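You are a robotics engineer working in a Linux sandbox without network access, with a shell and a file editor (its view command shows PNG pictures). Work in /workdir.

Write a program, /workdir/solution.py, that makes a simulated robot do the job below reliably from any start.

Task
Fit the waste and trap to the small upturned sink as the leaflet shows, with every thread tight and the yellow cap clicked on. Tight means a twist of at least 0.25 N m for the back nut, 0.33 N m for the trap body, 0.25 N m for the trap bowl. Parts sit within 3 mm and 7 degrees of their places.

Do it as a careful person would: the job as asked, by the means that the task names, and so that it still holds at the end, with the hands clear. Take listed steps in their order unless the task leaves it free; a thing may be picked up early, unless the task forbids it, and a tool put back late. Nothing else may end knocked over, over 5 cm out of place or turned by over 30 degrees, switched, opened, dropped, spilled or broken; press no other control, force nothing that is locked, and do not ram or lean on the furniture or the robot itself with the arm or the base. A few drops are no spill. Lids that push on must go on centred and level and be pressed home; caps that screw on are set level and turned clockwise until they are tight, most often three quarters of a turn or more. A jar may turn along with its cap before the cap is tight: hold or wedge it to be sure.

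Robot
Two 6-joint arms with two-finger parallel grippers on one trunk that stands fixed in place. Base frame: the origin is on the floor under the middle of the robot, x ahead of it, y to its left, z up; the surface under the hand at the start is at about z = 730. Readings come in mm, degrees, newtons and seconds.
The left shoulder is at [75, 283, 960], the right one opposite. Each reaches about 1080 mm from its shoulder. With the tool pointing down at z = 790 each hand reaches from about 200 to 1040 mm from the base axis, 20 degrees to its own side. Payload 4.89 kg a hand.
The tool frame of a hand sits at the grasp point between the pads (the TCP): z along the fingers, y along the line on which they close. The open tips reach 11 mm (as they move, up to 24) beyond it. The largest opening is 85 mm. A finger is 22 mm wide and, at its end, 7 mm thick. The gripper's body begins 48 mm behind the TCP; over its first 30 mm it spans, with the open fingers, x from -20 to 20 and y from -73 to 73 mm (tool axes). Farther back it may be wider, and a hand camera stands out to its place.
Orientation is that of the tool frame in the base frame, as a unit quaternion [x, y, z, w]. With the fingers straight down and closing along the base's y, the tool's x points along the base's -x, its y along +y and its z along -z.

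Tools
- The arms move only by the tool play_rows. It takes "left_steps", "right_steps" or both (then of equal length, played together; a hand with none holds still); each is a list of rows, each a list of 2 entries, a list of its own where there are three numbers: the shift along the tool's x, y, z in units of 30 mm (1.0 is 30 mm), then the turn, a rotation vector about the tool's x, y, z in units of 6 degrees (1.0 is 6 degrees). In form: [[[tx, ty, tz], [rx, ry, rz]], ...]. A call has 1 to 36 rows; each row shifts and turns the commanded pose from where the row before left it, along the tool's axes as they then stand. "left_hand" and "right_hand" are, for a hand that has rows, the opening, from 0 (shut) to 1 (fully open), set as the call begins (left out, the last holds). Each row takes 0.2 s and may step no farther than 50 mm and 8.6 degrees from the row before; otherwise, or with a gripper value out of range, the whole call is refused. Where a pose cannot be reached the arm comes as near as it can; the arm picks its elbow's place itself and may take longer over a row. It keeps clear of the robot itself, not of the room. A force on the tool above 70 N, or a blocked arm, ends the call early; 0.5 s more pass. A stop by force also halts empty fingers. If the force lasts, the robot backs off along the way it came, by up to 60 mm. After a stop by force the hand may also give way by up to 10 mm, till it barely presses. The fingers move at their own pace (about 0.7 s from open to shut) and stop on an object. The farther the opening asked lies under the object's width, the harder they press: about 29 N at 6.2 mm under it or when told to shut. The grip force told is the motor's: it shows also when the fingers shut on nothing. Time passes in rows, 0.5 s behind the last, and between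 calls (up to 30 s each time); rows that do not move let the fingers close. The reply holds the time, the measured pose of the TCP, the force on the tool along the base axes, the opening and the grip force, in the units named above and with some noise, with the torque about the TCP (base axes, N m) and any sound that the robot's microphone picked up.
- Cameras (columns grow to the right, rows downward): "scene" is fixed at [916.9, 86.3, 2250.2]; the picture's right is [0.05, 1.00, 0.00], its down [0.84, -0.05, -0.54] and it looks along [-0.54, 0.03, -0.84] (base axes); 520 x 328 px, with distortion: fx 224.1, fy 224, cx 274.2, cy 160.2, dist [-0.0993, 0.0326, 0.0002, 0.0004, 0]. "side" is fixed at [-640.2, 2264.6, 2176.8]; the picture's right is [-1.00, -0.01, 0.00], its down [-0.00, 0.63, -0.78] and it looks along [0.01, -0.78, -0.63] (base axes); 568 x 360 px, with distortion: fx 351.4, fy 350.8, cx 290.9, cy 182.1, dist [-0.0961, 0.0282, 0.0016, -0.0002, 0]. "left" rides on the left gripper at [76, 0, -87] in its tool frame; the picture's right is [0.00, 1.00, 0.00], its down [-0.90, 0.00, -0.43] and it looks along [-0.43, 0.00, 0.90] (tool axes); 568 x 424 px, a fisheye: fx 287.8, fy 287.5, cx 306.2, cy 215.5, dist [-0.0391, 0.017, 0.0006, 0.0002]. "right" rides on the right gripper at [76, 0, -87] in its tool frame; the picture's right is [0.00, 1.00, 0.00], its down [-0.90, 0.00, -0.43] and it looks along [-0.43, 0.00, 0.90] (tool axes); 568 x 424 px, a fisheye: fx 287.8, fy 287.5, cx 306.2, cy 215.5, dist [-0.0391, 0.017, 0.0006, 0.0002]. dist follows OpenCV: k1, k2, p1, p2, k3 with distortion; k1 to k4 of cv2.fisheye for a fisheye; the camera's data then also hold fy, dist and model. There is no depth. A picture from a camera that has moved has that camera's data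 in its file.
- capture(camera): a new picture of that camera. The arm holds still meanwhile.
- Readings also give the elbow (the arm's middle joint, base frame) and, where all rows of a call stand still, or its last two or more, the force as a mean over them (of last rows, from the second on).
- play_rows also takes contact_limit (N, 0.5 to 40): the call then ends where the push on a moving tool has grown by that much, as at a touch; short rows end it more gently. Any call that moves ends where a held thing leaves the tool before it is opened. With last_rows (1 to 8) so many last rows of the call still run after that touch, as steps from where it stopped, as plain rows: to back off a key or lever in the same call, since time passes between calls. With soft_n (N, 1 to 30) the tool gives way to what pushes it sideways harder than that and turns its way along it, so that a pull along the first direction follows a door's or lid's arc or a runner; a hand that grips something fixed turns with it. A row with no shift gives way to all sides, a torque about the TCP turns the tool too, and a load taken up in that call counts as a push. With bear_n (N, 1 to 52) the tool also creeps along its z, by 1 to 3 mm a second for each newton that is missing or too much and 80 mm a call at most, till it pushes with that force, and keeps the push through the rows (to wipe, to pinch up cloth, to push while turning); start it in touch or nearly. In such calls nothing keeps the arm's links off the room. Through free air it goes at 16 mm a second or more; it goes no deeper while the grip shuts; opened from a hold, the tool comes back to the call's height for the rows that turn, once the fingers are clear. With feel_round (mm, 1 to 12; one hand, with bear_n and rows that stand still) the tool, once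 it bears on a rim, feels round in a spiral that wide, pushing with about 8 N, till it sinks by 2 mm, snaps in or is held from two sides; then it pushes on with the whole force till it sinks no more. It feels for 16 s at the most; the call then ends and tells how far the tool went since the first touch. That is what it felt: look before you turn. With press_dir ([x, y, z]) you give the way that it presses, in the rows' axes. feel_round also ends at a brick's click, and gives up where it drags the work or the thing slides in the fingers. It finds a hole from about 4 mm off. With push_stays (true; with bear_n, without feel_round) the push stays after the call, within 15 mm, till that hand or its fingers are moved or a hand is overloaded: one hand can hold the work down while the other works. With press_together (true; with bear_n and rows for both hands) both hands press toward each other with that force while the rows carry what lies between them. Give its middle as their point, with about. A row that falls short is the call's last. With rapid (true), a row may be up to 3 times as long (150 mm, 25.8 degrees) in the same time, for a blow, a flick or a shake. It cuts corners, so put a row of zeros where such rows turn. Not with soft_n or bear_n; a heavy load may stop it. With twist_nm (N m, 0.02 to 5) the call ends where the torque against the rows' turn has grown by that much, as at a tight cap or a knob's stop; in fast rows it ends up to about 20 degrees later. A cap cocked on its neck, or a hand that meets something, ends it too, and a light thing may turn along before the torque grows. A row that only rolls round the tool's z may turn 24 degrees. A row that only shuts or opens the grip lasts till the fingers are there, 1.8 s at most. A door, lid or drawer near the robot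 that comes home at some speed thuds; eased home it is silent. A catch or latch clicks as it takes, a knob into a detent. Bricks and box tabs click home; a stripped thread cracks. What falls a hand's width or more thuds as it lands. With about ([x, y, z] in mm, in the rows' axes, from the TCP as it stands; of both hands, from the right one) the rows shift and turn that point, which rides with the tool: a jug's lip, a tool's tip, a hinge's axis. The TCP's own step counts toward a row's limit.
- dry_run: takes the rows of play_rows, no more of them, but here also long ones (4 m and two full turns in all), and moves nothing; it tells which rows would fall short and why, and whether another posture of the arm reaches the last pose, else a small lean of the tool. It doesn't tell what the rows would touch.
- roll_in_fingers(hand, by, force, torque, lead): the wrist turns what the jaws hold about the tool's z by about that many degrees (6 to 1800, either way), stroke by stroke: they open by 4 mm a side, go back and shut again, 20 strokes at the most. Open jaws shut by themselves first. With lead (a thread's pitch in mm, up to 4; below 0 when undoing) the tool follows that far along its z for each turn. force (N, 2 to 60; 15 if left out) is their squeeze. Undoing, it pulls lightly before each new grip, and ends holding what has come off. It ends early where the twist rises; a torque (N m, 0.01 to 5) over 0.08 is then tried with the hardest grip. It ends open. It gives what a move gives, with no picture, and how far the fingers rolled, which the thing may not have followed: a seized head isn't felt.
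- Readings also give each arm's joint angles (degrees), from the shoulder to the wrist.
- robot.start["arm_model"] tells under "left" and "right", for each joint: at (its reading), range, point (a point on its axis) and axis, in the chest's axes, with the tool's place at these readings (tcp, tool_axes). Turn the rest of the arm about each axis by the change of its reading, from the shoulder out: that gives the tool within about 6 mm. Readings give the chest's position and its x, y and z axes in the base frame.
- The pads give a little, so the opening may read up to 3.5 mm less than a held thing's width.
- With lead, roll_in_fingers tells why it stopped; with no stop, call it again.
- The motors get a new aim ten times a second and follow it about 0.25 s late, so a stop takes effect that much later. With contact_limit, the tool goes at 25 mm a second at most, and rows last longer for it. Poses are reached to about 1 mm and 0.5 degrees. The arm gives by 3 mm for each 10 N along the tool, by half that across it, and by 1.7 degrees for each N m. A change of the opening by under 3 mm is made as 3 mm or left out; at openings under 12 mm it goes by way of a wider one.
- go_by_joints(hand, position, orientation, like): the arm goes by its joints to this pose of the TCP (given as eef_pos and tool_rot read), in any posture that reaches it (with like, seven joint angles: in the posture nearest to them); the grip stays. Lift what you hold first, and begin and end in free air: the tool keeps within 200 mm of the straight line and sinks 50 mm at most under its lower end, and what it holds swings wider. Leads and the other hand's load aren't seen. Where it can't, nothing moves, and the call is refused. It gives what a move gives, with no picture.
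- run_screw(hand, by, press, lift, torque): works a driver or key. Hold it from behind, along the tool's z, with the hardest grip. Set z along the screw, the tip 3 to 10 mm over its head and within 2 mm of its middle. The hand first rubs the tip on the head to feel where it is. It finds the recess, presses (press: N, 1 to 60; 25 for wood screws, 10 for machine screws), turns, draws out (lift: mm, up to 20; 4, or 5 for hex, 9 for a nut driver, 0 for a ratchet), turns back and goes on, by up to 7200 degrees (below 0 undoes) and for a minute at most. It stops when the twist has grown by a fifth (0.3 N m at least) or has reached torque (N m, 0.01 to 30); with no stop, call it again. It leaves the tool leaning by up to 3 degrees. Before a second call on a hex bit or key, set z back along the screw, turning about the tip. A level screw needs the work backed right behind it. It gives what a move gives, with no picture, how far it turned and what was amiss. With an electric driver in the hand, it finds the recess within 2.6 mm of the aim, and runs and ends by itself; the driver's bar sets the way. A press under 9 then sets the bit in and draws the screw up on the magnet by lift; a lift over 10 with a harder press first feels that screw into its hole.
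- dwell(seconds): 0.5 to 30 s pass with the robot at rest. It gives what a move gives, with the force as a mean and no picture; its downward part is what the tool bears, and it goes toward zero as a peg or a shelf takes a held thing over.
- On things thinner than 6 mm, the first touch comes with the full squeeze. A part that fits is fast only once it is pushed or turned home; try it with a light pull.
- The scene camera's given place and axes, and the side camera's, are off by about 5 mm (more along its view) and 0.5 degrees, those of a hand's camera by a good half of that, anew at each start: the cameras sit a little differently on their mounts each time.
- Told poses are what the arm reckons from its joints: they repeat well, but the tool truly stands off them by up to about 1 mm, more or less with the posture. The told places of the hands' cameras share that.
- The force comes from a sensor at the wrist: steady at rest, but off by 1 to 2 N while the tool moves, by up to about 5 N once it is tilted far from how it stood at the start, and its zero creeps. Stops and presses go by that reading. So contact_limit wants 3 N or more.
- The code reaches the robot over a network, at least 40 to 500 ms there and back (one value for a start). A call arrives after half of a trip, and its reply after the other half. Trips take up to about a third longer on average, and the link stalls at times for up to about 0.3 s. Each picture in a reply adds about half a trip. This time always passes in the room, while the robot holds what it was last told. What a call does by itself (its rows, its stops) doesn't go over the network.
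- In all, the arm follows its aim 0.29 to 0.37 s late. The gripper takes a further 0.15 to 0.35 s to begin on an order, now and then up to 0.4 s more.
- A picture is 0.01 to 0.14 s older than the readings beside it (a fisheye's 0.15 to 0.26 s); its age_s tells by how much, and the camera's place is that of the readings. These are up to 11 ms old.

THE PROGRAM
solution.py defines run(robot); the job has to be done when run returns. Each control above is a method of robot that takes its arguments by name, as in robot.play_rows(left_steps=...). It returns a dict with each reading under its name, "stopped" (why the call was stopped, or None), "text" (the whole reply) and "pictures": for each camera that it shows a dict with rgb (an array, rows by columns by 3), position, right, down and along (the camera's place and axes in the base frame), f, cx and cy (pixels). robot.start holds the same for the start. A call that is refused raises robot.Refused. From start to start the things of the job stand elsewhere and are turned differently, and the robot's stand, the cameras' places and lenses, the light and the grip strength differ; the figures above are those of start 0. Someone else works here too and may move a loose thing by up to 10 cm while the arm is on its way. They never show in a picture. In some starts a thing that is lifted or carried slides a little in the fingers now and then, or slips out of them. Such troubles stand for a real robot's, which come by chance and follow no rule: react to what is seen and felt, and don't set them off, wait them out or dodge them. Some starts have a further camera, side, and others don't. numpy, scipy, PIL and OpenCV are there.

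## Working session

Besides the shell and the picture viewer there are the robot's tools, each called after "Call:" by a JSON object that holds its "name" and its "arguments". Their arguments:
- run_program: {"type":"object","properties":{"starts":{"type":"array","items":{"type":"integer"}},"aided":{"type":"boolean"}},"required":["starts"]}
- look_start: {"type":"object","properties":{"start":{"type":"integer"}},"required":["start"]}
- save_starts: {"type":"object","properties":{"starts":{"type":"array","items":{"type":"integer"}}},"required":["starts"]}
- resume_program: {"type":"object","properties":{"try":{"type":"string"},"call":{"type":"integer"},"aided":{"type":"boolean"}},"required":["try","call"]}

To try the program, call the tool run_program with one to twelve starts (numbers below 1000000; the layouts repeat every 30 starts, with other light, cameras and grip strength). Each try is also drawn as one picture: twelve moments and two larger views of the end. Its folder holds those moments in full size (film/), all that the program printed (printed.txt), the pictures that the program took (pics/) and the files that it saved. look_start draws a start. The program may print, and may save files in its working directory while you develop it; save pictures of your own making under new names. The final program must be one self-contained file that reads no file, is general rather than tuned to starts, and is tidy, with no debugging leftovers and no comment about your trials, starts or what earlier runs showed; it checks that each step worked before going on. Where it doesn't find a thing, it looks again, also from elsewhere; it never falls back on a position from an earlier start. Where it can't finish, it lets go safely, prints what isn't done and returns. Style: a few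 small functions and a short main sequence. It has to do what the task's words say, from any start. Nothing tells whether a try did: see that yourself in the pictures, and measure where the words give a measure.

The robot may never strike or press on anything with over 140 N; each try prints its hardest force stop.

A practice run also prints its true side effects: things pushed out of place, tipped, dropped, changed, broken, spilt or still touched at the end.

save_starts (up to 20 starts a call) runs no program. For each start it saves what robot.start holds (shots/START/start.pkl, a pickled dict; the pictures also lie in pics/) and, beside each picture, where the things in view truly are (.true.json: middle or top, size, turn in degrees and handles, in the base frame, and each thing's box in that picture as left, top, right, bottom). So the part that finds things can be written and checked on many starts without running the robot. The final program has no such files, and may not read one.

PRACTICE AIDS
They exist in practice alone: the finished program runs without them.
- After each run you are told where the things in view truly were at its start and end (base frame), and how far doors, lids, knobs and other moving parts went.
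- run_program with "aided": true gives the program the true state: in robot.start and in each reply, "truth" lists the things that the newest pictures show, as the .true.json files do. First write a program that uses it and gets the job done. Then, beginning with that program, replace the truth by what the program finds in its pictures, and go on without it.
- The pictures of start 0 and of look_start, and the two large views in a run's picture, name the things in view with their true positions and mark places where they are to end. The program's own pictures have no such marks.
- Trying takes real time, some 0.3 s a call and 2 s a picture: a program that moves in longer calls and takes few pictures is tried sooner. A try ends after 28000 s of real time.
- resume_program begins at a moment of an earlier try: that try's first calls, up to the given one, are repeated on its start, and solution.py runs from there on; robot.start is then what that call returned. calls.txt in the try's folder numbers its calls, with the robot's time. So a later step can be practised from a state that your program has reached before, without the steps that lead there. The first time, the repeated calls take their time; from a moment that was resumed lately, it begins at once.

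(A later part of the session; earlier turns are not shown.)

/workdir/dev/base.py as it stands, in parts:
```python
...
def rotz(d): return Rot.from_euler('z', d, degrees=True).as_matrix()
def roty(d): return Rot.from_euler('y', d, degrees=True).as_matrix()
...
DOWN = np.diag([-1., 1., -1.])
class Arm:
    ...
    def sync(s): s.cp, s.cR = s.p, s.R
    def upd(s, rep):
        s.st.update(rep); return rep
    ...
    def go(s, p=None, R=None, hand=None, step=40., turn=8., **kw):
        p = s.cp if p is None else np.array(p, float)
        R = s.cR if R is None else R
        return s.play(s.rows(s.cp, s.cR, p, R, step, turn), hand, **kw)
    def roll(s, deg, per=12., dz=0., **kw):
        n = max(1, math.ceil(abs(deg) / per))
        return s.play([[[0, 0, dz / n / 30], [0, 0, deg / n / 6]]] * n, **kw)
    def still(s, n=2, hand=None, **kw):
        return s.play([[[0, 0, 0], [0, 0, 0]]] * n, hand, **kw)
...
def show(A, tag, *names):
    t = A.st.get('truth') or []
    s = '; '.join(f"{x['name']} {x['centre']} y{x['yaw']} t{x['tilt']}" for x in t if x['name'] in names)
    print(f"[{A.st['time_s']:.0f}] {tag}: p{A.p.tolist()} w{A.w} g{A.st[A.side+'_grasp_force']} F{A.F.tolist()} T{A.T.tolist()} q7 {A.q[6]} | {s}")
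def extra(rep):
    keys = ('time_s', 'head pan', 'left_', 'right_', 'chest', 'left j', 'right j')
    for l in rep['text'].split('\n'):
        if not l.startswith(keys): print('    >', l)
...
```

```bash
cd /workdir; cat > dev/e5.py <<'E'
def run(robot):
    st = dict(robot.start)
    L, R = Arm(robot, 'left', st), Arm(robot, 'right', st)
    N = ('back nut', 'small upturned sink', 'overflow collar', 'rubber washer')
    for i in range(4):
        rep = L.upd(robot.roll_in_fingers(hand='left', by=360, force=20, torque=0.3, lead=2.5)); extra(rep); show(L, 'rif', *N)
        print(rep['stopped'], [k for k in rep.keys()][18:])
    L.sync()
    L.still(5, hand=45); show(L, 'grip', *N)
    for i in range(10):
        extra(L.roll(3, per=1.5)); L.still(3); show(L, 'r', *N)
E
cat dev/base.py dev/e5.py > solution.py
```

```text
(no output)
```

Call:
{"name": "resume_program", "arguments": {"try": "runs/007_start11", "call": 50, "aided": true}}

```text
start 11: the program ran to its end; ended at 208 s after 25 calls; force stops 0; side effects: waste backnut is still touched; picture: runs/008_start11/film.png
truly, at the start (base frame, mm): rubber washer middle [320.0, 70.0, 751.0], turned -90.0 degrees; overflow collar middle [431.0, 70.0, 751.0], turned 0.0 degrees; rubber washer middle [320.0, 155.0, 751.0], turned -90.0 degrees; tail seal middle [567.0, 50.0, 745.0], turned 115.0 degrees; dip tube middle [552.0, -394.0, 775.0], turned 59.0 degrees; trap seal middle [520.0, -300.0, 751.0], turned -90.0 degrees; back nut middle [447.0, 163.0, 747.0], turned 38.0 degrees; trap body middle [320.0, -340.0, 773.0], turned -90.0 degrees; trap bowl middle [428.0, -466.0, 754.0], turned 8.0 degrees; blanking cap middle [393.0, -368.0, 749.0], turned -65.0 degrees; small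 upturned sink middle [420.0, -115.0, 811.0], turned -90.0 degrees; wooden parts board middle [420.0, -115.0, 742.0], turned -90.0 degrees; waste leaflet middle [714.0, -139.0, 863.0], turned -87.0 degrees
truly, at the end (base frame, mm): rubber washer middle [421.0, -114.0, 820.0], turned -123.0 degrees; overflow collar middle [412.0, -127.0, 834.0], turned -123.0 degrees; rubber washer middle [420.0, -114.0, 847.0], turned -124.0 degrees; tail seal middle [567.0, 50.0, 745.0], turned 115.0 degrees; dip tube middle [552.0, -394.0, 775.0], turned 59.0 degrees; trap seal middle [520.0, -300.0, 751.0], turned -90.0 degrees; back nut middle [420.0, -114.0, 857.0], turned 114.0 degrees; trap body middle [320.0, -339.0, 773.0], turned -90.0 degrees; trap bowl middle [428.0, -466.0, 754.0], turned 8.0 degrees; blanking cap middle [393.0, -368.0, 749.0], turned -65.0 degrees; small upturned sink middle [420.0, -114.0, 811.0], turned -122.0 degrees; wooden parts board middle [420.0, -115.0, 742.0], turned -90.0 degrees; waste leaflet middle [714.0, -139.0, 863.0], turned -87.0 degrees
.0, 847.0] y-104.0 t0; back nut [420.0, -114.0, 857.0] y134.0 t0; small upturned sink [420.0, -114.0, 811.0] y-104.0 t0
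[192] r: p[420.5, -114.1, 874.1] w55.1 g31.7 F[0.3, 0.9, 2.6] T[0.07, 0.32, 0.31] q7 16.3 | rubber washer [420.0, -114.0, 820.0] y-107.0 t0; overflow collar [416.0, -128.0, 834.0] y-107.0 t0; rubber washer [419.0, -114.0, 847.0] y-107.0 t0; back nut [420.0, -114.0, 857.0] y131.0 t0; small upturned sink [420.0, -114.0, 811.0] y-107.0 t0
[195] r: p[421.0, -114.2, 874.0] w55.1 g31.8 F[0.4, -3.5, 0.2] T[0.12, -0.02, -0.03] q7 13.3 | rubber washer [420.0, -114.0, 820.0] y-110.0 t0; overflow collar [416.0, -128.0, 834.0] y-110.0 t0; rubber washer [420.0, -114.0, 847.0] y-110.0 t0; back nut [420.0, -114.0, 857.0] y128.0 t0; small upturned sink [420.0, -114.0, 811.0] y-109.0 t0
[197] r: p[420.9, -114.4, 873.8] w55.1 g31.4 F[0.8, -0.1, 0.8] T[-0.24, 0.33, 0.37] q7 10.3 | rubber washer [420.0, -114.0, 820.0] y-112.0 t0; overflow collar [415.0, -128.0, 834.0] y-112.0 t0; rubber washer [420.0, -114.0, 847.0] y-113.0 t0; back nut [420.0, -114.0, 857.0] y126.0 t0; small upturned sink [420.0, -114.0, 811.0] y-112.0 t0
[200] r: p[420.9, -114.4, 873.7] w55.1 g31.4 F[-0.1, -2.6, 0.5] T[0.29, 0.0, -0.06] q7 7.5 | rubber washer [420.0, -114.0, 820.0] y-115.0 t0; overflow collar [414.0, -128.0, 834.0] y-115.0 t0; rubber washer [420.0, -114.0, 847.0] y-115.0 t0; back nut [420.0, -114.0, 857.0] y123.0 t0; small upturned sink [420.0, -114.0, 811.0] y-114.0 t0
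[202] r: p[420.9, -114.3, 873.7] w55.1 g31.3 F[2.1, -1.0, -0.4] T[0.22, 0.07, 0.08] q7 4.4 | rubber washer [420.0, -114.0, 820.0] y-117.0 t0; overflow collar [414.0, -128.0, 834.0] y-118.0 t0; rubber washer [420.0, -114.0, 847.0] y-118.0 t0; back nut [420.0, -114.0, 857.0] y120.0 t0; small upturned sink [420.0, -114.0, 811.0] y-117.0 t0
[205] r: p[420.8, -114.8, 873.7] w55.1 g32.3 F[-0.6, -2.6, 0.7] T[0.28, -0.26, -0.08] q7 1.1 | rubber washer [421.0, -114.0, 820.0] y-120.0 t0; overflow collar [413.0, -128.0, 834.0] y-121.0 t0; rubber washer [420.0, -114.0, 847.0] y-121.0 t0; back nut [420.0, -114.0, 857.0] y117.0 t0; small upturned sink [420.0, -114.0, 811.0] y-120.0 t0
[208] r: p[420.7, -114.7, 873.9] w55.1 g31.7 F[-0.8, -0.7, 0.6] T[-0.06, 0.16, -0.18] q7 -1.6 | rubber washer [421.0, -114.0, 820.0] y-123.0 t0; overflow collar [412.0, -127.0, 834.0] y-123.0 t0; rubber washer [420.0, -114.0, 847.0] y-124.0 t0; back nut [420.0, -114.0, 857.0] y114.0 t0; small upturned sink [420.0, -114.0, 811.0] y-122.0 t0
```

```bash
cd /workdir; cat $(ls -d runs/*/ | tail -1)printed.txt | head -22 | cut -c1-430
```

```text
    > fingers rolled: 360.0
    > strokes: 3
[116] rif: p[420.3, -115.2, 876.8] w69.7 g0.1 F[0.6, -0.2, 0.5] T[0.01, 0.11, 0.01] q7 -76.0 | rubber washer [420.0, -115.0, 820.0] y-90.0 t0; overflow collar [421.0, -130.0, 834.0] y-90.0 t0; rubber washer [420.0, -115.0, 847.0] y-89.0 t0; back nut [420.0, -115.0, 860.0] y-81.0 t0; small upturned sink [420.0, -115.0, 811.0] y-90.0 t0
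None ['right_grasp_force', 'right_joint angles', 'right_elbow', 'chest position', 'chest axes', 'head pan, tilt', 'fingers rolled', 'strokes', 'truth', 'pictures']
    > fingers rolled: 360.0
    > strokes: 3
[144] rif: p[420.4, -115.3, 874.4] w69.7 g0.0 F[0.4, -0.4, 0.3] T[0.07, 0.08, 0.01] q7 -76.2 | rubber washer [421.0, -115.0, 820.0] y-90.0 t0; overflow collar [421.0, -130.0, 834.0] y-90.0 t0; rubber washer [420.0, -115.0, 847.0] y-89.0 t0; back nut [420.0, -115.0, 858.0] y-81.0 t0; small upturned sink [420.0, -115.0, 811.0] y-90.0 t0
None ['right_grasp_force', 'right_joint angles', 'right_elbow', 'chest position', 'chest axes', 'head pan, tilt', 'fingers rolled', 'strokes', 'truth', 'pictures']
    > fingers rolled: 133.0
    > strokes: 3
    > stopped: the twist at the wrist rose to the torque asked for
[168] rif: p[420.9, -115.0, 873.9] w69.7 g0.1 F[0.4, -0.4, 0.2] T[0.04, 0.07, 0.0] q7 29.4 | rubber washer [420.0, -115.0, 820.0] y-94.0 t0; overflow collar [419.0, -130.0, 834.0] y-94.0 t0; rubber washer [420.0, -115.0, 847.0] y-94.0 t0; back nut [420.0, -115.0, 857.0] y149.0 t0; small upturned sink [420.0, -115.0, 811.0] y-94.0 t0
the twist at the wrist rose to the torque asked for ['right_grasp_force', 'right_joint angles', 'right_elbow', 'chest position', 'chest axes', 'head pan, tilt', 'fingers rolled', 'strokes', 'truth', 'pictures']
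    > fingers rolled: 0.0
    > strokes: 2
    > stopped: the twist at the wrist rose to the torque asked for
[180] rif: p[420.8, -114.8, 874.2] w69.2 g0.0 F[0.6, -0.1, 0.3] T[0.01, 0.09, 0.0] q7 28.2 | rubber washer [420.0, -114.0, 820.0] y-99.0 t0; overflow collar [418.0, -129.0, 834.0] y-98.0 t0; rubber washer [420.0, -114.0, 847.0] y-98.0 t0; back nut [420.0, -115.0, 857.0] y142.0 t0; small upturned sink [420.0, -115.0, 811.0] y-99.0 t0
the twist at the wrist rose to the torque asked for ['right_grasp_force', 'right_joint angles', 'right_elbow', 'chest position', 'chest axes', 'head pan, tilt', 'fingers rolled', 'strokes', 'truth', 'pictures']
[183] grip: p[420.8, -114.6, 874.3] w54.9 g31.7 F[-0.1, 2.3, 2.2] T[-0.09, 0.24, 0.13] q7 28.2 | rubber washer [420.0, -114.0, 820.0] y-99.0 t0; overflow collar [418.0, -129.0, 834.0] y-98.0 t0; rubber washer [420.0, -114.0, 847.0] y-98.0 t0; back nut [420.0, -115.0, 857.0] y142.0 t0; small upturned sink [420.0, -115.0, 811.0] y-99.0 t0
[185] r: p[420.7, -114.6, 874.3] w54.9 g31.3 F[0.7, -1.3, 0.5] T[-0.03, -0.07, 0.13] q7 25.5 | rubber washer [420.0, -114.0, 820.0] y-100.0 t0; overflow collar [418.0, -129.0, 834.0] y-100.0 t0; rubber washer [420.0, -114.0, 847.0] y-100.0 t0; back nut [420.0, -114.0, 857.0] y140.0 t0; small upturned sink [420.0, -114.0, 811.0] y-100.0 t0
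[188] r: p[420.7, -114.5, 874.2] w55.1 g31.3 F[0.5, -1.5, -0.2] T[0.57, -0.22, -0.03] q7 22.3 | rubber washer [420.0, -114.0, 820.0] y-102.0 t0; overflow collar [417.0, -129.0, 834.0] y-102.0 t0; rubber washer [420.0, -114.0, 847.0] y-102.0 t0; back nut [420.0, -114.0, 857.0] y137.0 t0; small upturned sink [420.0, -114.0, 811.0] y-102.0 t0
[190] r: p[420.6, -114.5, 874.2] w55.1 g31.6 F[0.8, 0.4, 1.1] T[-0.3, 0.52, 0.24] q7 19.4 | rubber washer [420.0, -114.0, 820.0] y-105.0 t0; overflow collar [416.0, -129.0, 834.0] y-105.0 t0; rubber washer [420.0, -114.0, 847.0] y-104.0 t0; back nut [420.0, -114.0, 857.0] y134.0 t0; small upturned sink [420.0, -114.0, 811.0] y-104.0 t0
```

```bash
cd /workdir; cat > dev/e6.py <<'E'
def run(robot):
    st = dict(robot.start)
    L, R = Arm(robot, 'left', st), Arm(robot, 'right', st)
    N = ('back nut', 'small upturned sink')
    def back(deg):
        L.still(1, hand=66); show(L, 'opened'); L.roll(-deg, per=24); L.still(1, hand=45); show(L, 'regrip', *N)
    back(230)
    extra(L.roll(320, per=24, dz=2.5 * 320 / 360)); show(L, 'r', *N)
    back(320)
    extra(L.roll(320, per=24, bear_n=15)); show(L, 'r', *N)
    back(320)
    extra(L.roll(170, per=24, bear_n=15, push_stays=True)); show(L, 'r', *N)
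    for i in range(14):
        extra(L.roll(6, per=3, bear_n=15, push_stays=True)); show(L, 'r', *N)
        extra(L.upd(robot.dwell(seconds=0.5))); show(L, '  d')
E
cat dev/base.py dev/e6.py > solution.py
```

```text
(no output)
```

Call:
{"name": "resume_program", "arguments": {"try": "runs/007_start11", "call": 50, "aided": true}}

```text
start 11: the program ran to its end; ended at 147 s after 40 calls; force stops 0; side effects: waste washer1 is still touched; waste backnut is still touched; picture: runs/009_start11/film.png
truly, at the start (base frame, mm): rubber washer middle [320.0, 70.0, 751.0], turned -90.0 degrees; overflow collar middle [431.0, 70.0, 751.0], turned 0.0 degrees; rubber washer middle [320.0, 155.0, 751.0], turned -90.0 degrees; tail seal middle [567.0, 50.0, 745.0], turned 115.0 degrees; dip tube middle [552.0, -394.0, 775.0], turned 59.0 degrees; trap seal middle [520.0, -300.0, 751.0], turned -90.0 degrees; back nut middle [447.0, 163.0, 747.0], turned 38.0 degrees; trap body middle [320.0, -340.0, 773.0], turned -90.0 degrees; trap bowl middle [428.0, -466.0, 754.0], turned 8.0 degrees; blanking cap middle [393.0, -368.0, 749.0], turned -65.0 degrees; small upturned sink middle [420.0, -115.0, 811.0], turned -90.0 degrees; wooden parts board middle [420.0, -115.0, 742.0], turned -90.0 degrees; waste leaflet middle [714.0, -139.0, 863.0], turned -87.0 degrees
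truly, at the end (base frame, mm): rubber washer middle [422.0, -115.0, 820.0], turned -155.0 degrees; overflow collar middle [419.0, -100.0, 834.0], turned 96.0 degrees; rubber washer middle [422.0, -116.0, 847.0], turned 16.0 degrees; tail seal middle [567.0, 50.0, 745.0], turned 115.0 degrees; dip tube middle [552.0, -394.0, 775.0], turned 59.0 degrees; trap seal middle [520.0, -300.0, 751.0], turned -90.0 degrees; back nut middle [421.0, -115.0, 858.0], turned -18.0 degrees; trap body middle [320.0, -340.0, 773.0], turned -90.0 degrees; trap bowl middle [428.0, -466.0, 754.0], turned 8.0 degrees; blanking cap middle [393.0, -368.0, 749.0], turned -65.0 degrees; small upturned sink middle [421.0, -115.0, 811.0], turned -90.0 degrees; wooden parts board middle [420.0, -115.0, 742.0], turned -90.0 degrees; waste leaflet middle [714.0, -139.0, 863.0], turned -87.0 degrees
5.0, 858.0] y-15.0 t0; small upturned sink [421.0, -115.0, 811.0] y-90.0 t0
[129]   d: p[421.0, -115.7, 863.9] w57.2 g35.1 F[-0.2, 0.3, 15.1] T[0.01, 0.27, 0.09] q7 -52.0 | 
[130] r: p[421.1, -115.4, 863.8] w57.2 g34.9 F[-0.7, -0.2, 15.7] T[0.02, 0.21, 0.18] q7 -57.7 | back nut [421.0, -115.0, 858.0] y-15.0 t0; small upturned sink [421.0, -115.0, 811.0] y-90.0 t0
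[131]   d: p[421.1, -115.4, 863.8] w57.2 g35.2 F[-0.5, -0.5, 15.3] T[0.05, 0.2, 0.07] q7 -57.9 | 
[132] r: p[421.0, -115.5, 863.5] w57.2 g35.2 F[-2.5, -0.2, 13.1] T[0.09, 0.17, 0.2] q7 -63.8 | back nut [421.0, -115.0, 858.0] y-15.0 t0; small upturned sink [421.0, -115.0, 811.0] y-90.0 t0
[133]   d: p[421.0, -115.5, 863.5] w57.2 g34.6 F[-0.7, -0.7, 15.1] T[0.12, 0.2, 0.09] q7 -64.0 | 
[134] r: p[421.0, -115.6, 863.4] w57.2 g34.1 F[-1.1, -0.8, 15.0] T[0.12, 0.13, 0.25] q7 -69.5 | back nut [421.0, -115.0, 858.0] y-15.0 t0; small upturned sink [421.0, -115.0, 811.0] y-90.0 t0
[136]   d: p[421.0, -115.6, 863.4] w57.2 g34.7 F[-1.1, -0.6, 14.8] T[0.09, 0.13, 0.09] q7 -69.8 | 
[137] r: p[421.2, -115.2, 863.2] w57.2 g34.2 F[-1.7, 0.2, 15.0] T[-0.07, -0.07, 0.2] q7 -75.7 | back nut [421.0, -115.0, 858.0] y-15.0 t0; small upturned sink [421.0, -115.0, 811.0] y-90.0 t0
[138]   d: p[421.3, -115.2, 863.2] w57.2 g34.7 F[-1.5, 0.3, 14.9] T[-0.07, -0.07, 0.07] q7 -75.9 | 
[139] r: p[421.5, -115.2, 863.0] w57.2 g35.1 F[-0.7, 0.0, 12.9] T[-0.09, -0.07, 0.17] q7 -81.8 | back nut [421.0, -115.0, 858.0] y-16.0 t0; small upturned sink [421.0, -115.0, 811.0] y-90.0 t0
[140]   d: p[421.5, -115.2, 863.0] w57.2 g34.1 F[-1.0, 2.8, 15.5] T[0.02, -0.1, 0.05] q7 -82.0 | 
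[141] r: p[421.3, -115.7, 862.9] w57.2 g34.6 F[-0.6, -0.7, 12.9] T[0.05, 0.12, 0.19] q7 -87.7 | back nut [421.0, -115.0, 858.0] y-16.0 t0; small upturned sink [421.0, -115.0, 811.0] y-90.0 t0
[142]   d: p[421.3, -115.7, 862.9] w57.2 g34.6 F[-1.2, -0.4, 15.3] T[0.08, 0.09, 0.06] q7 -88.0 | 
[144] r: p[421.2, -115.6, 862.7] w57.2 g34.7 F[-0.5, 2.7, 15.0] T[0.02, 0.07, 0.22] q7 -93.5 | back nut [421.0, -115.0, 858.0] y-17.0 t0; small upturned sink [421.0, -115.0, 811.0] y-90.0 t0
[145]   d: p[421.2, -115.6, 862.7] w57.2 g35.0 F[-0.6, 3.3, 15.2] T[-0.08, 0.03, 0.1] q7 -93.8 | 
[146] r: p[421.6, -115.4, 862.5] w57.2 g35.1 F[-0.3, 2.8, 14.8] T[-0.05, -0.05, 0.21] q7 -99.7 | back nut [421.0, -115.0, 858.0] y-18.0 t0; small upturned sink [421.0, -115.0, 811.0] y-90.0 t0
[147]   d: p[421.6, -115.4, 862.5] w57.2 g34.8 F[-0.4, 2.7, 15.2] T[-0.04, -0.06, 0.08] q7 -99.9 |
```

```bash
cd /workdir; cat $(ls -d runs/*/ | tail -1)printed.txt | cut -c1-230
```

```text
[88] opened: p[420.0, -115.1, 877.7] w66.8 g0.0 F[0.1, 0.0, 0.5] T[-0.01, 0.02, 0.03] q7 -76.0 | 
[92] regrip: p[420.5, -115.1, 877.2] w55.9 g34.6 F[-0.1, -1.2, 0.8] T[0.14, 0.11, 0.01] q7 153.9 | back nut [420.0, -115.0, 862.0] y-81.0 t0; small upturned sink [420.0, -115.0, 811.0] y-90.0 t0
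[96] r: p[420.7, -115.0, 875.0] w55.9 g34.8 F[0.5, -0.3, 3.1] T[0.06, 0.07, 0.05] q7 -166.2 | back nut [420.0, -115.0, 860.0] y-41.0 t0; small upturned sink [420.0, -115.0, 811.0] y-90.0 t0
[97] opened: p[420.5, -115.0, 874.2] w66.0 g0.0 F[0.0, -0.3, 0.9] T[0.03, 0.0, 0.0] q7 -166.2 | 
[102] regrip: p[420.6, -115.2, 874.4] w55.6 g33.9 F[-0.6, -1.2, 1.0] T[0.1, 0.12, 0.0] q7 154.2 | back nut [420.0, -115.0, 860.0] y-42.0 t0; small upturned sink [420.0, -115.0, 811.0] y-90.0 t0
[106] r: p[421.0, -115.0, 872.1] w55.6 g33.8 F[-2.4, 2.0, 13.8] T[0.14, 0.19, 0.05] q7 -165.8 | back nut [420.0, -115.0, 858.0] y-2.0 t0; small upturned sink [420.0, -115.0, 811.0] y-90.0 t0
[108] opened: p[421.0, -114.9, 872.1] w66.3 g0.0 F[0.5, -0.6, 0.2] T[0.08, 0.08, 0.0] q7 -165.8 | 
[113] regrip: p[420.5, -114.7, 865.5] w57.2 g34.7 F[-0.1, -0.8, 0.4] T[0.11, -0.02, 0.01] q7 154.1 | back nut [421.0, -115.0, 858.0] y-2.0 t0; small upturned sink [421.0, -115.0, 811.0] y-90.0 t0
[115] r: p[420.9, -115.5, 864.3] w57.2 g35.1 F[-1.2, -1.0, 12.4] T[0.01, 0.26, 0.23] q7 -15.7 | back nut [421.0, -115.0, 858.0] y-15.0 t0; small upturned sink [421.0, -115.0, 811.0] y-90.0 t0
[116] r: p[421.1, -115.6, 864.2] w57.2 g34.9 F[-3.8, 1.5, 16.1] T[-0.05, 0.14, 0.17] q7 -21.8 | back nut [421.0, -115.0, 858.0] y-15.0 t0; small upturned sink [421.0, -115.0, 811.0] y-90.0 t0
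[118]   d: p[421.3, -115.6, 864.2] w57.2 g34.9 F[-2.7, 0.8, 15.6] T[0.02, 0.1, 0.08] q7 -22.2 | 
[119] r: p[420.9, -115.8, 864.2] w57.2 g34.7 F[-2.1, -0.5, 14.4] T[-0.08, 0.27, 0.24] q7 -27.5 | back nut [421.0, -115.0, 858.0] y-15.0 t0; small upturned sink [421.0, -115.0, 811.0] y-90.0 t0
[120]   d: p[421.0, -115.8, 864.2] w57.2 g35.1 F[-1.5, 0.0, 14.5] T[-0.11, 0.28, 0.07] q7 -27.8 | 
[121] r: p[420.9, -115.6, 864.1] w57.2 g35.0 F[-3.4, 1.1, 15.5] T[0.06, 0.21, 0.23] q7 -33.4 | back nut [421.0, -115.0, 858.0] y-15.0 t0; small upturned sink [421.0, -115.0, 811.0] y-90.0 t0
[122]   d: p[421.0, -115.6, 864.1] w57.2 g34.9 F[-3.4, 0.9, 15.5] T[0.09, 0.16, 0.11] q7 -33.8 | 
[123] r: p[421.1, -115.5, 864.0] w57.2 g34.7 F[0.1, -1.1, 12.6] T[0.04, 0.25, 0.22] q7 -39.7 | back nut [421.0, -115.0, 858.0] y-15.0 t0; small upturned sink [421.0, -115.0, 811.0] y-90.0 t0
[124]   d: p[421.2, -115.5, 864.0] w57.2 g35.2 F[-0.4, -0.1, 15.3] T[0.05, 0.24, 0.08] q7 -40.0 | 
[125] r: p[421.0, -115.6, 864.0] w57.2 g34.8 F[-3.8, -0.5, 14.9] T[0.17, 0.18, 0.21] q7 -45.7 | back nut [421.0, -115.0, 858.0] y-15.0 t0; small upturned sink [421.0, -115.0, 811.0] y-90.0 t0
[126]   d: p[421.0, -115.6, 863.9] w57.2 g34.7 F[-3.1, 0.1, 14.7] T[0.11, 0.21, 0.07] q7 -46.0 | 
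[128] r: p[420.9, -115.7, 863.9] w57.2 g35.0 F[0.4, -0.7, 14.5] T[0.05, 0.34, 0.21] q7 -51.7 | back nut [421.0, -115.0, 858.0] y-15.0 t0; small upturned sink [421.0, -115.0, 811.0] y-90.0 t0
[129]   d: p[421.0, -115.7, 863.9] w57.2 g35.1 F[-0.2, 0.3, 15.1] T[0.01, 0.27, 0.09] q7 -52.0 | 
[130] r: p[421.1, -115.4, 863.8] w57.2 g34.9 F[-0.7, -0.2, 15.7] T[0.02, 0.21, 0.18] q7 -57.7 | back nut [421.0, -115.0, 858.0] y-15.0 t0; small upturned sink [421.0, -115.0, 811.0] y-90.0 t0
[131]   d: p[421.1, -115.4, 863.8] w57.2 g35.2 F[-0.5, -0.5, 15.3] T[0.05, 0.2, 0.07] q7 -57.9 | 
[132] r: p[421.0, -115.5, 863.5] w57.2 g35.2 F[-2.5, -0.2, 13.1] T[0.09, 0.17, 0.2] q7 -63.8 | back nut [421.0, -115.0, 858.0] y-15.0 t0; small upturned sink [421.0, -115.0, 811.0] y-90.0 t0
[133]   d: p[421.0, -115.5, 863.5] w57.2 g34.6 F[-0.7, -0.7, 15.1] T[0.12, 0.2, 0.09] q7 -64.0 | 
[134] r: p[421.0, -115.6, 863.4] w57.2 g34.1 F[-1.1, -0.8, 15.0] T[0.12, 0.13, 0.25] q7 -69.5 | back nut [421.0, -115.0, 858.0] y-15.0 t0; small upturned sink [421.0, -115.0, 811.0] y-90.0 t0
[136]   d: p[421.0, -115.6, 863.4] w57.2 g34.7 F[-1.1, -0.6, 14.8] T[0.09, 0.13, 0.09] q7 -69.8 | 
[137] r: p[421.2, -115.2, 863.2] w57.2 g34.2 F[-1.7, 0.2, 15.0] T[-0.07, -0.07, 0.2] q7 -75.7 | back nut [421.0, -115.0, 858.0] y-15.0 t0; small upturned sink [421.0, -115.0, 811.0] y-90.0 t0
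[138]   d: p[421.3, -115.2, 863.2] w57.2 g34.7 F[-1.5, 0.3, 14.9] T[-0.07, -0.07, 0.07] q7 -75.9 | 
[139] r: p[421.5, -115.2, 863.0] w57.2 g35.1 F[-0.7, 0.0, 12.9] T[-0.09, -0.07, 0.17] q7 -81.8 | back nut [421.0, -115.0, 858.0] y-16.0 t0; small upturned sink [421.0, -115.0, 811.0] y-90.0 t0
[140]   d: p[421.5, -115.2, 863.0] w57.2 g34.1 F[-1.0, 2.8, 15.5] T[0.02, -0.1, 0.05] q7 -82.0 | 
[141] r: p[421.3, -115.7, 862.9] w57.2 g34.6 F[-0.6, -0.7, 12.9] T[0.05, 0.12, 0.19] q7 -87.7 | back nut [421.0, -115.0, 858.0] y-16.0 t0; small upturned sink [421.0, -115.0, 811.0] y-90.0 t0
[142]   d: p[421.3, -115.7, 862.9] w57.2 g34.6 F[-1.2, -0.4, 15.3] T[0.08, 0.09, 0.06] q7 -88.0 | 
[144] r: p[421.2, -115.6, 862.7] w57.2 g34.7 F[-0.5, 2.7, 15.0] T[0.02, 0.07, 0.22] q7 -93.5 | back nut [421.0, -115.0, 858.0] y-17.0 t0; small upturned sink [421.0, -115.0, 811.0] y-90.0 t0
[145]   d: p[421.2, -115.6, 862.7] w57.2 g35.0 F[-0.6, 3.3, 15.2] T[-0.08, 0.03, 0.1] q7 -93.8 | 
[146] r: p[421.6, -115.4, 862.5] w57.2 g35.1 F[-0.3, 2.8, 14.8] T[-0.05, -0.05, 0.21] q7 -99.7 | back nut [421.0, -115.0, 858.0] y-18.0 t0; small upturned sink [421.0, -115.0, 811.0] y-90.0 t0
[147]   d: p[421.6, -115.4, 862.5] w57.2 g34.8 F[-0.4, 2.7, 15.2] T[-0.04, -0.06, 0.08] q7 -99.9 | 
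```

```bash
cd /workdir; cat > dev/e7.py <<'E'
def run(robot):
    st = dict(robot.start)
    L = Arm(robot, 'left', st)
    L.cR = DOWN.copy()
    rng = np.random.default_rng(0)
    def err(tag):
        print(tag, round(st['time_s'],1), np.round(L.p - L.cp, 2), np.round(Rot.from_matrix(L.R @ L.cR.T).as_rotvec(degrees=True), 2), L.F, L.T, L.w)
    L.go([450, 100, 1000]); err('big'); L.still(1); err(' st'); L.still(3); err(' st')
    for i in range(8):
        L.go(L.cp + rng.normal(0, 1.0, 3)); err('tiny')
    for i in range(5):
        L.go(np.array([450, 100, 1000]) + rng.normal(0, 40.0, 3), rotz(rng.uniform(-90, 90)) @ DOWN); err('mid'); L.still(1); err(' st')
    L.go([450, 100, 1000], DOWN)
    for i in range(4):
        L.go(L.cp - [0, 0, 15], step=5, contact_limit=5); err('slow')
    for w in (60, 57, 56, 55, 54, 50, 56, 56, 30, 27, 10, 0, 85):
        L.still(1, hand=w); err(f'w{w}')
    for t in (30, 60, 90):
        L.go([450, 100, 1050], roty(-t) @ DOWN); err(f'tilt{t}')
    print(robot.dry_run(left_steps=[[[0, 0, 30], [0, 0, 0]]]))
    print(robot.dry_run(left_steps=[[[0, 0, 1], [0, 0, 0]]]))
    print(robot.dry_run(left_steps=[[[0, 0, 0], [0, 0, 40]]]))
    print([a for a in dir(robot) if not a.startswith('_')])
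E
cat dev/base.py dev/e7.py > solution.py
```

```text
(no output)
```

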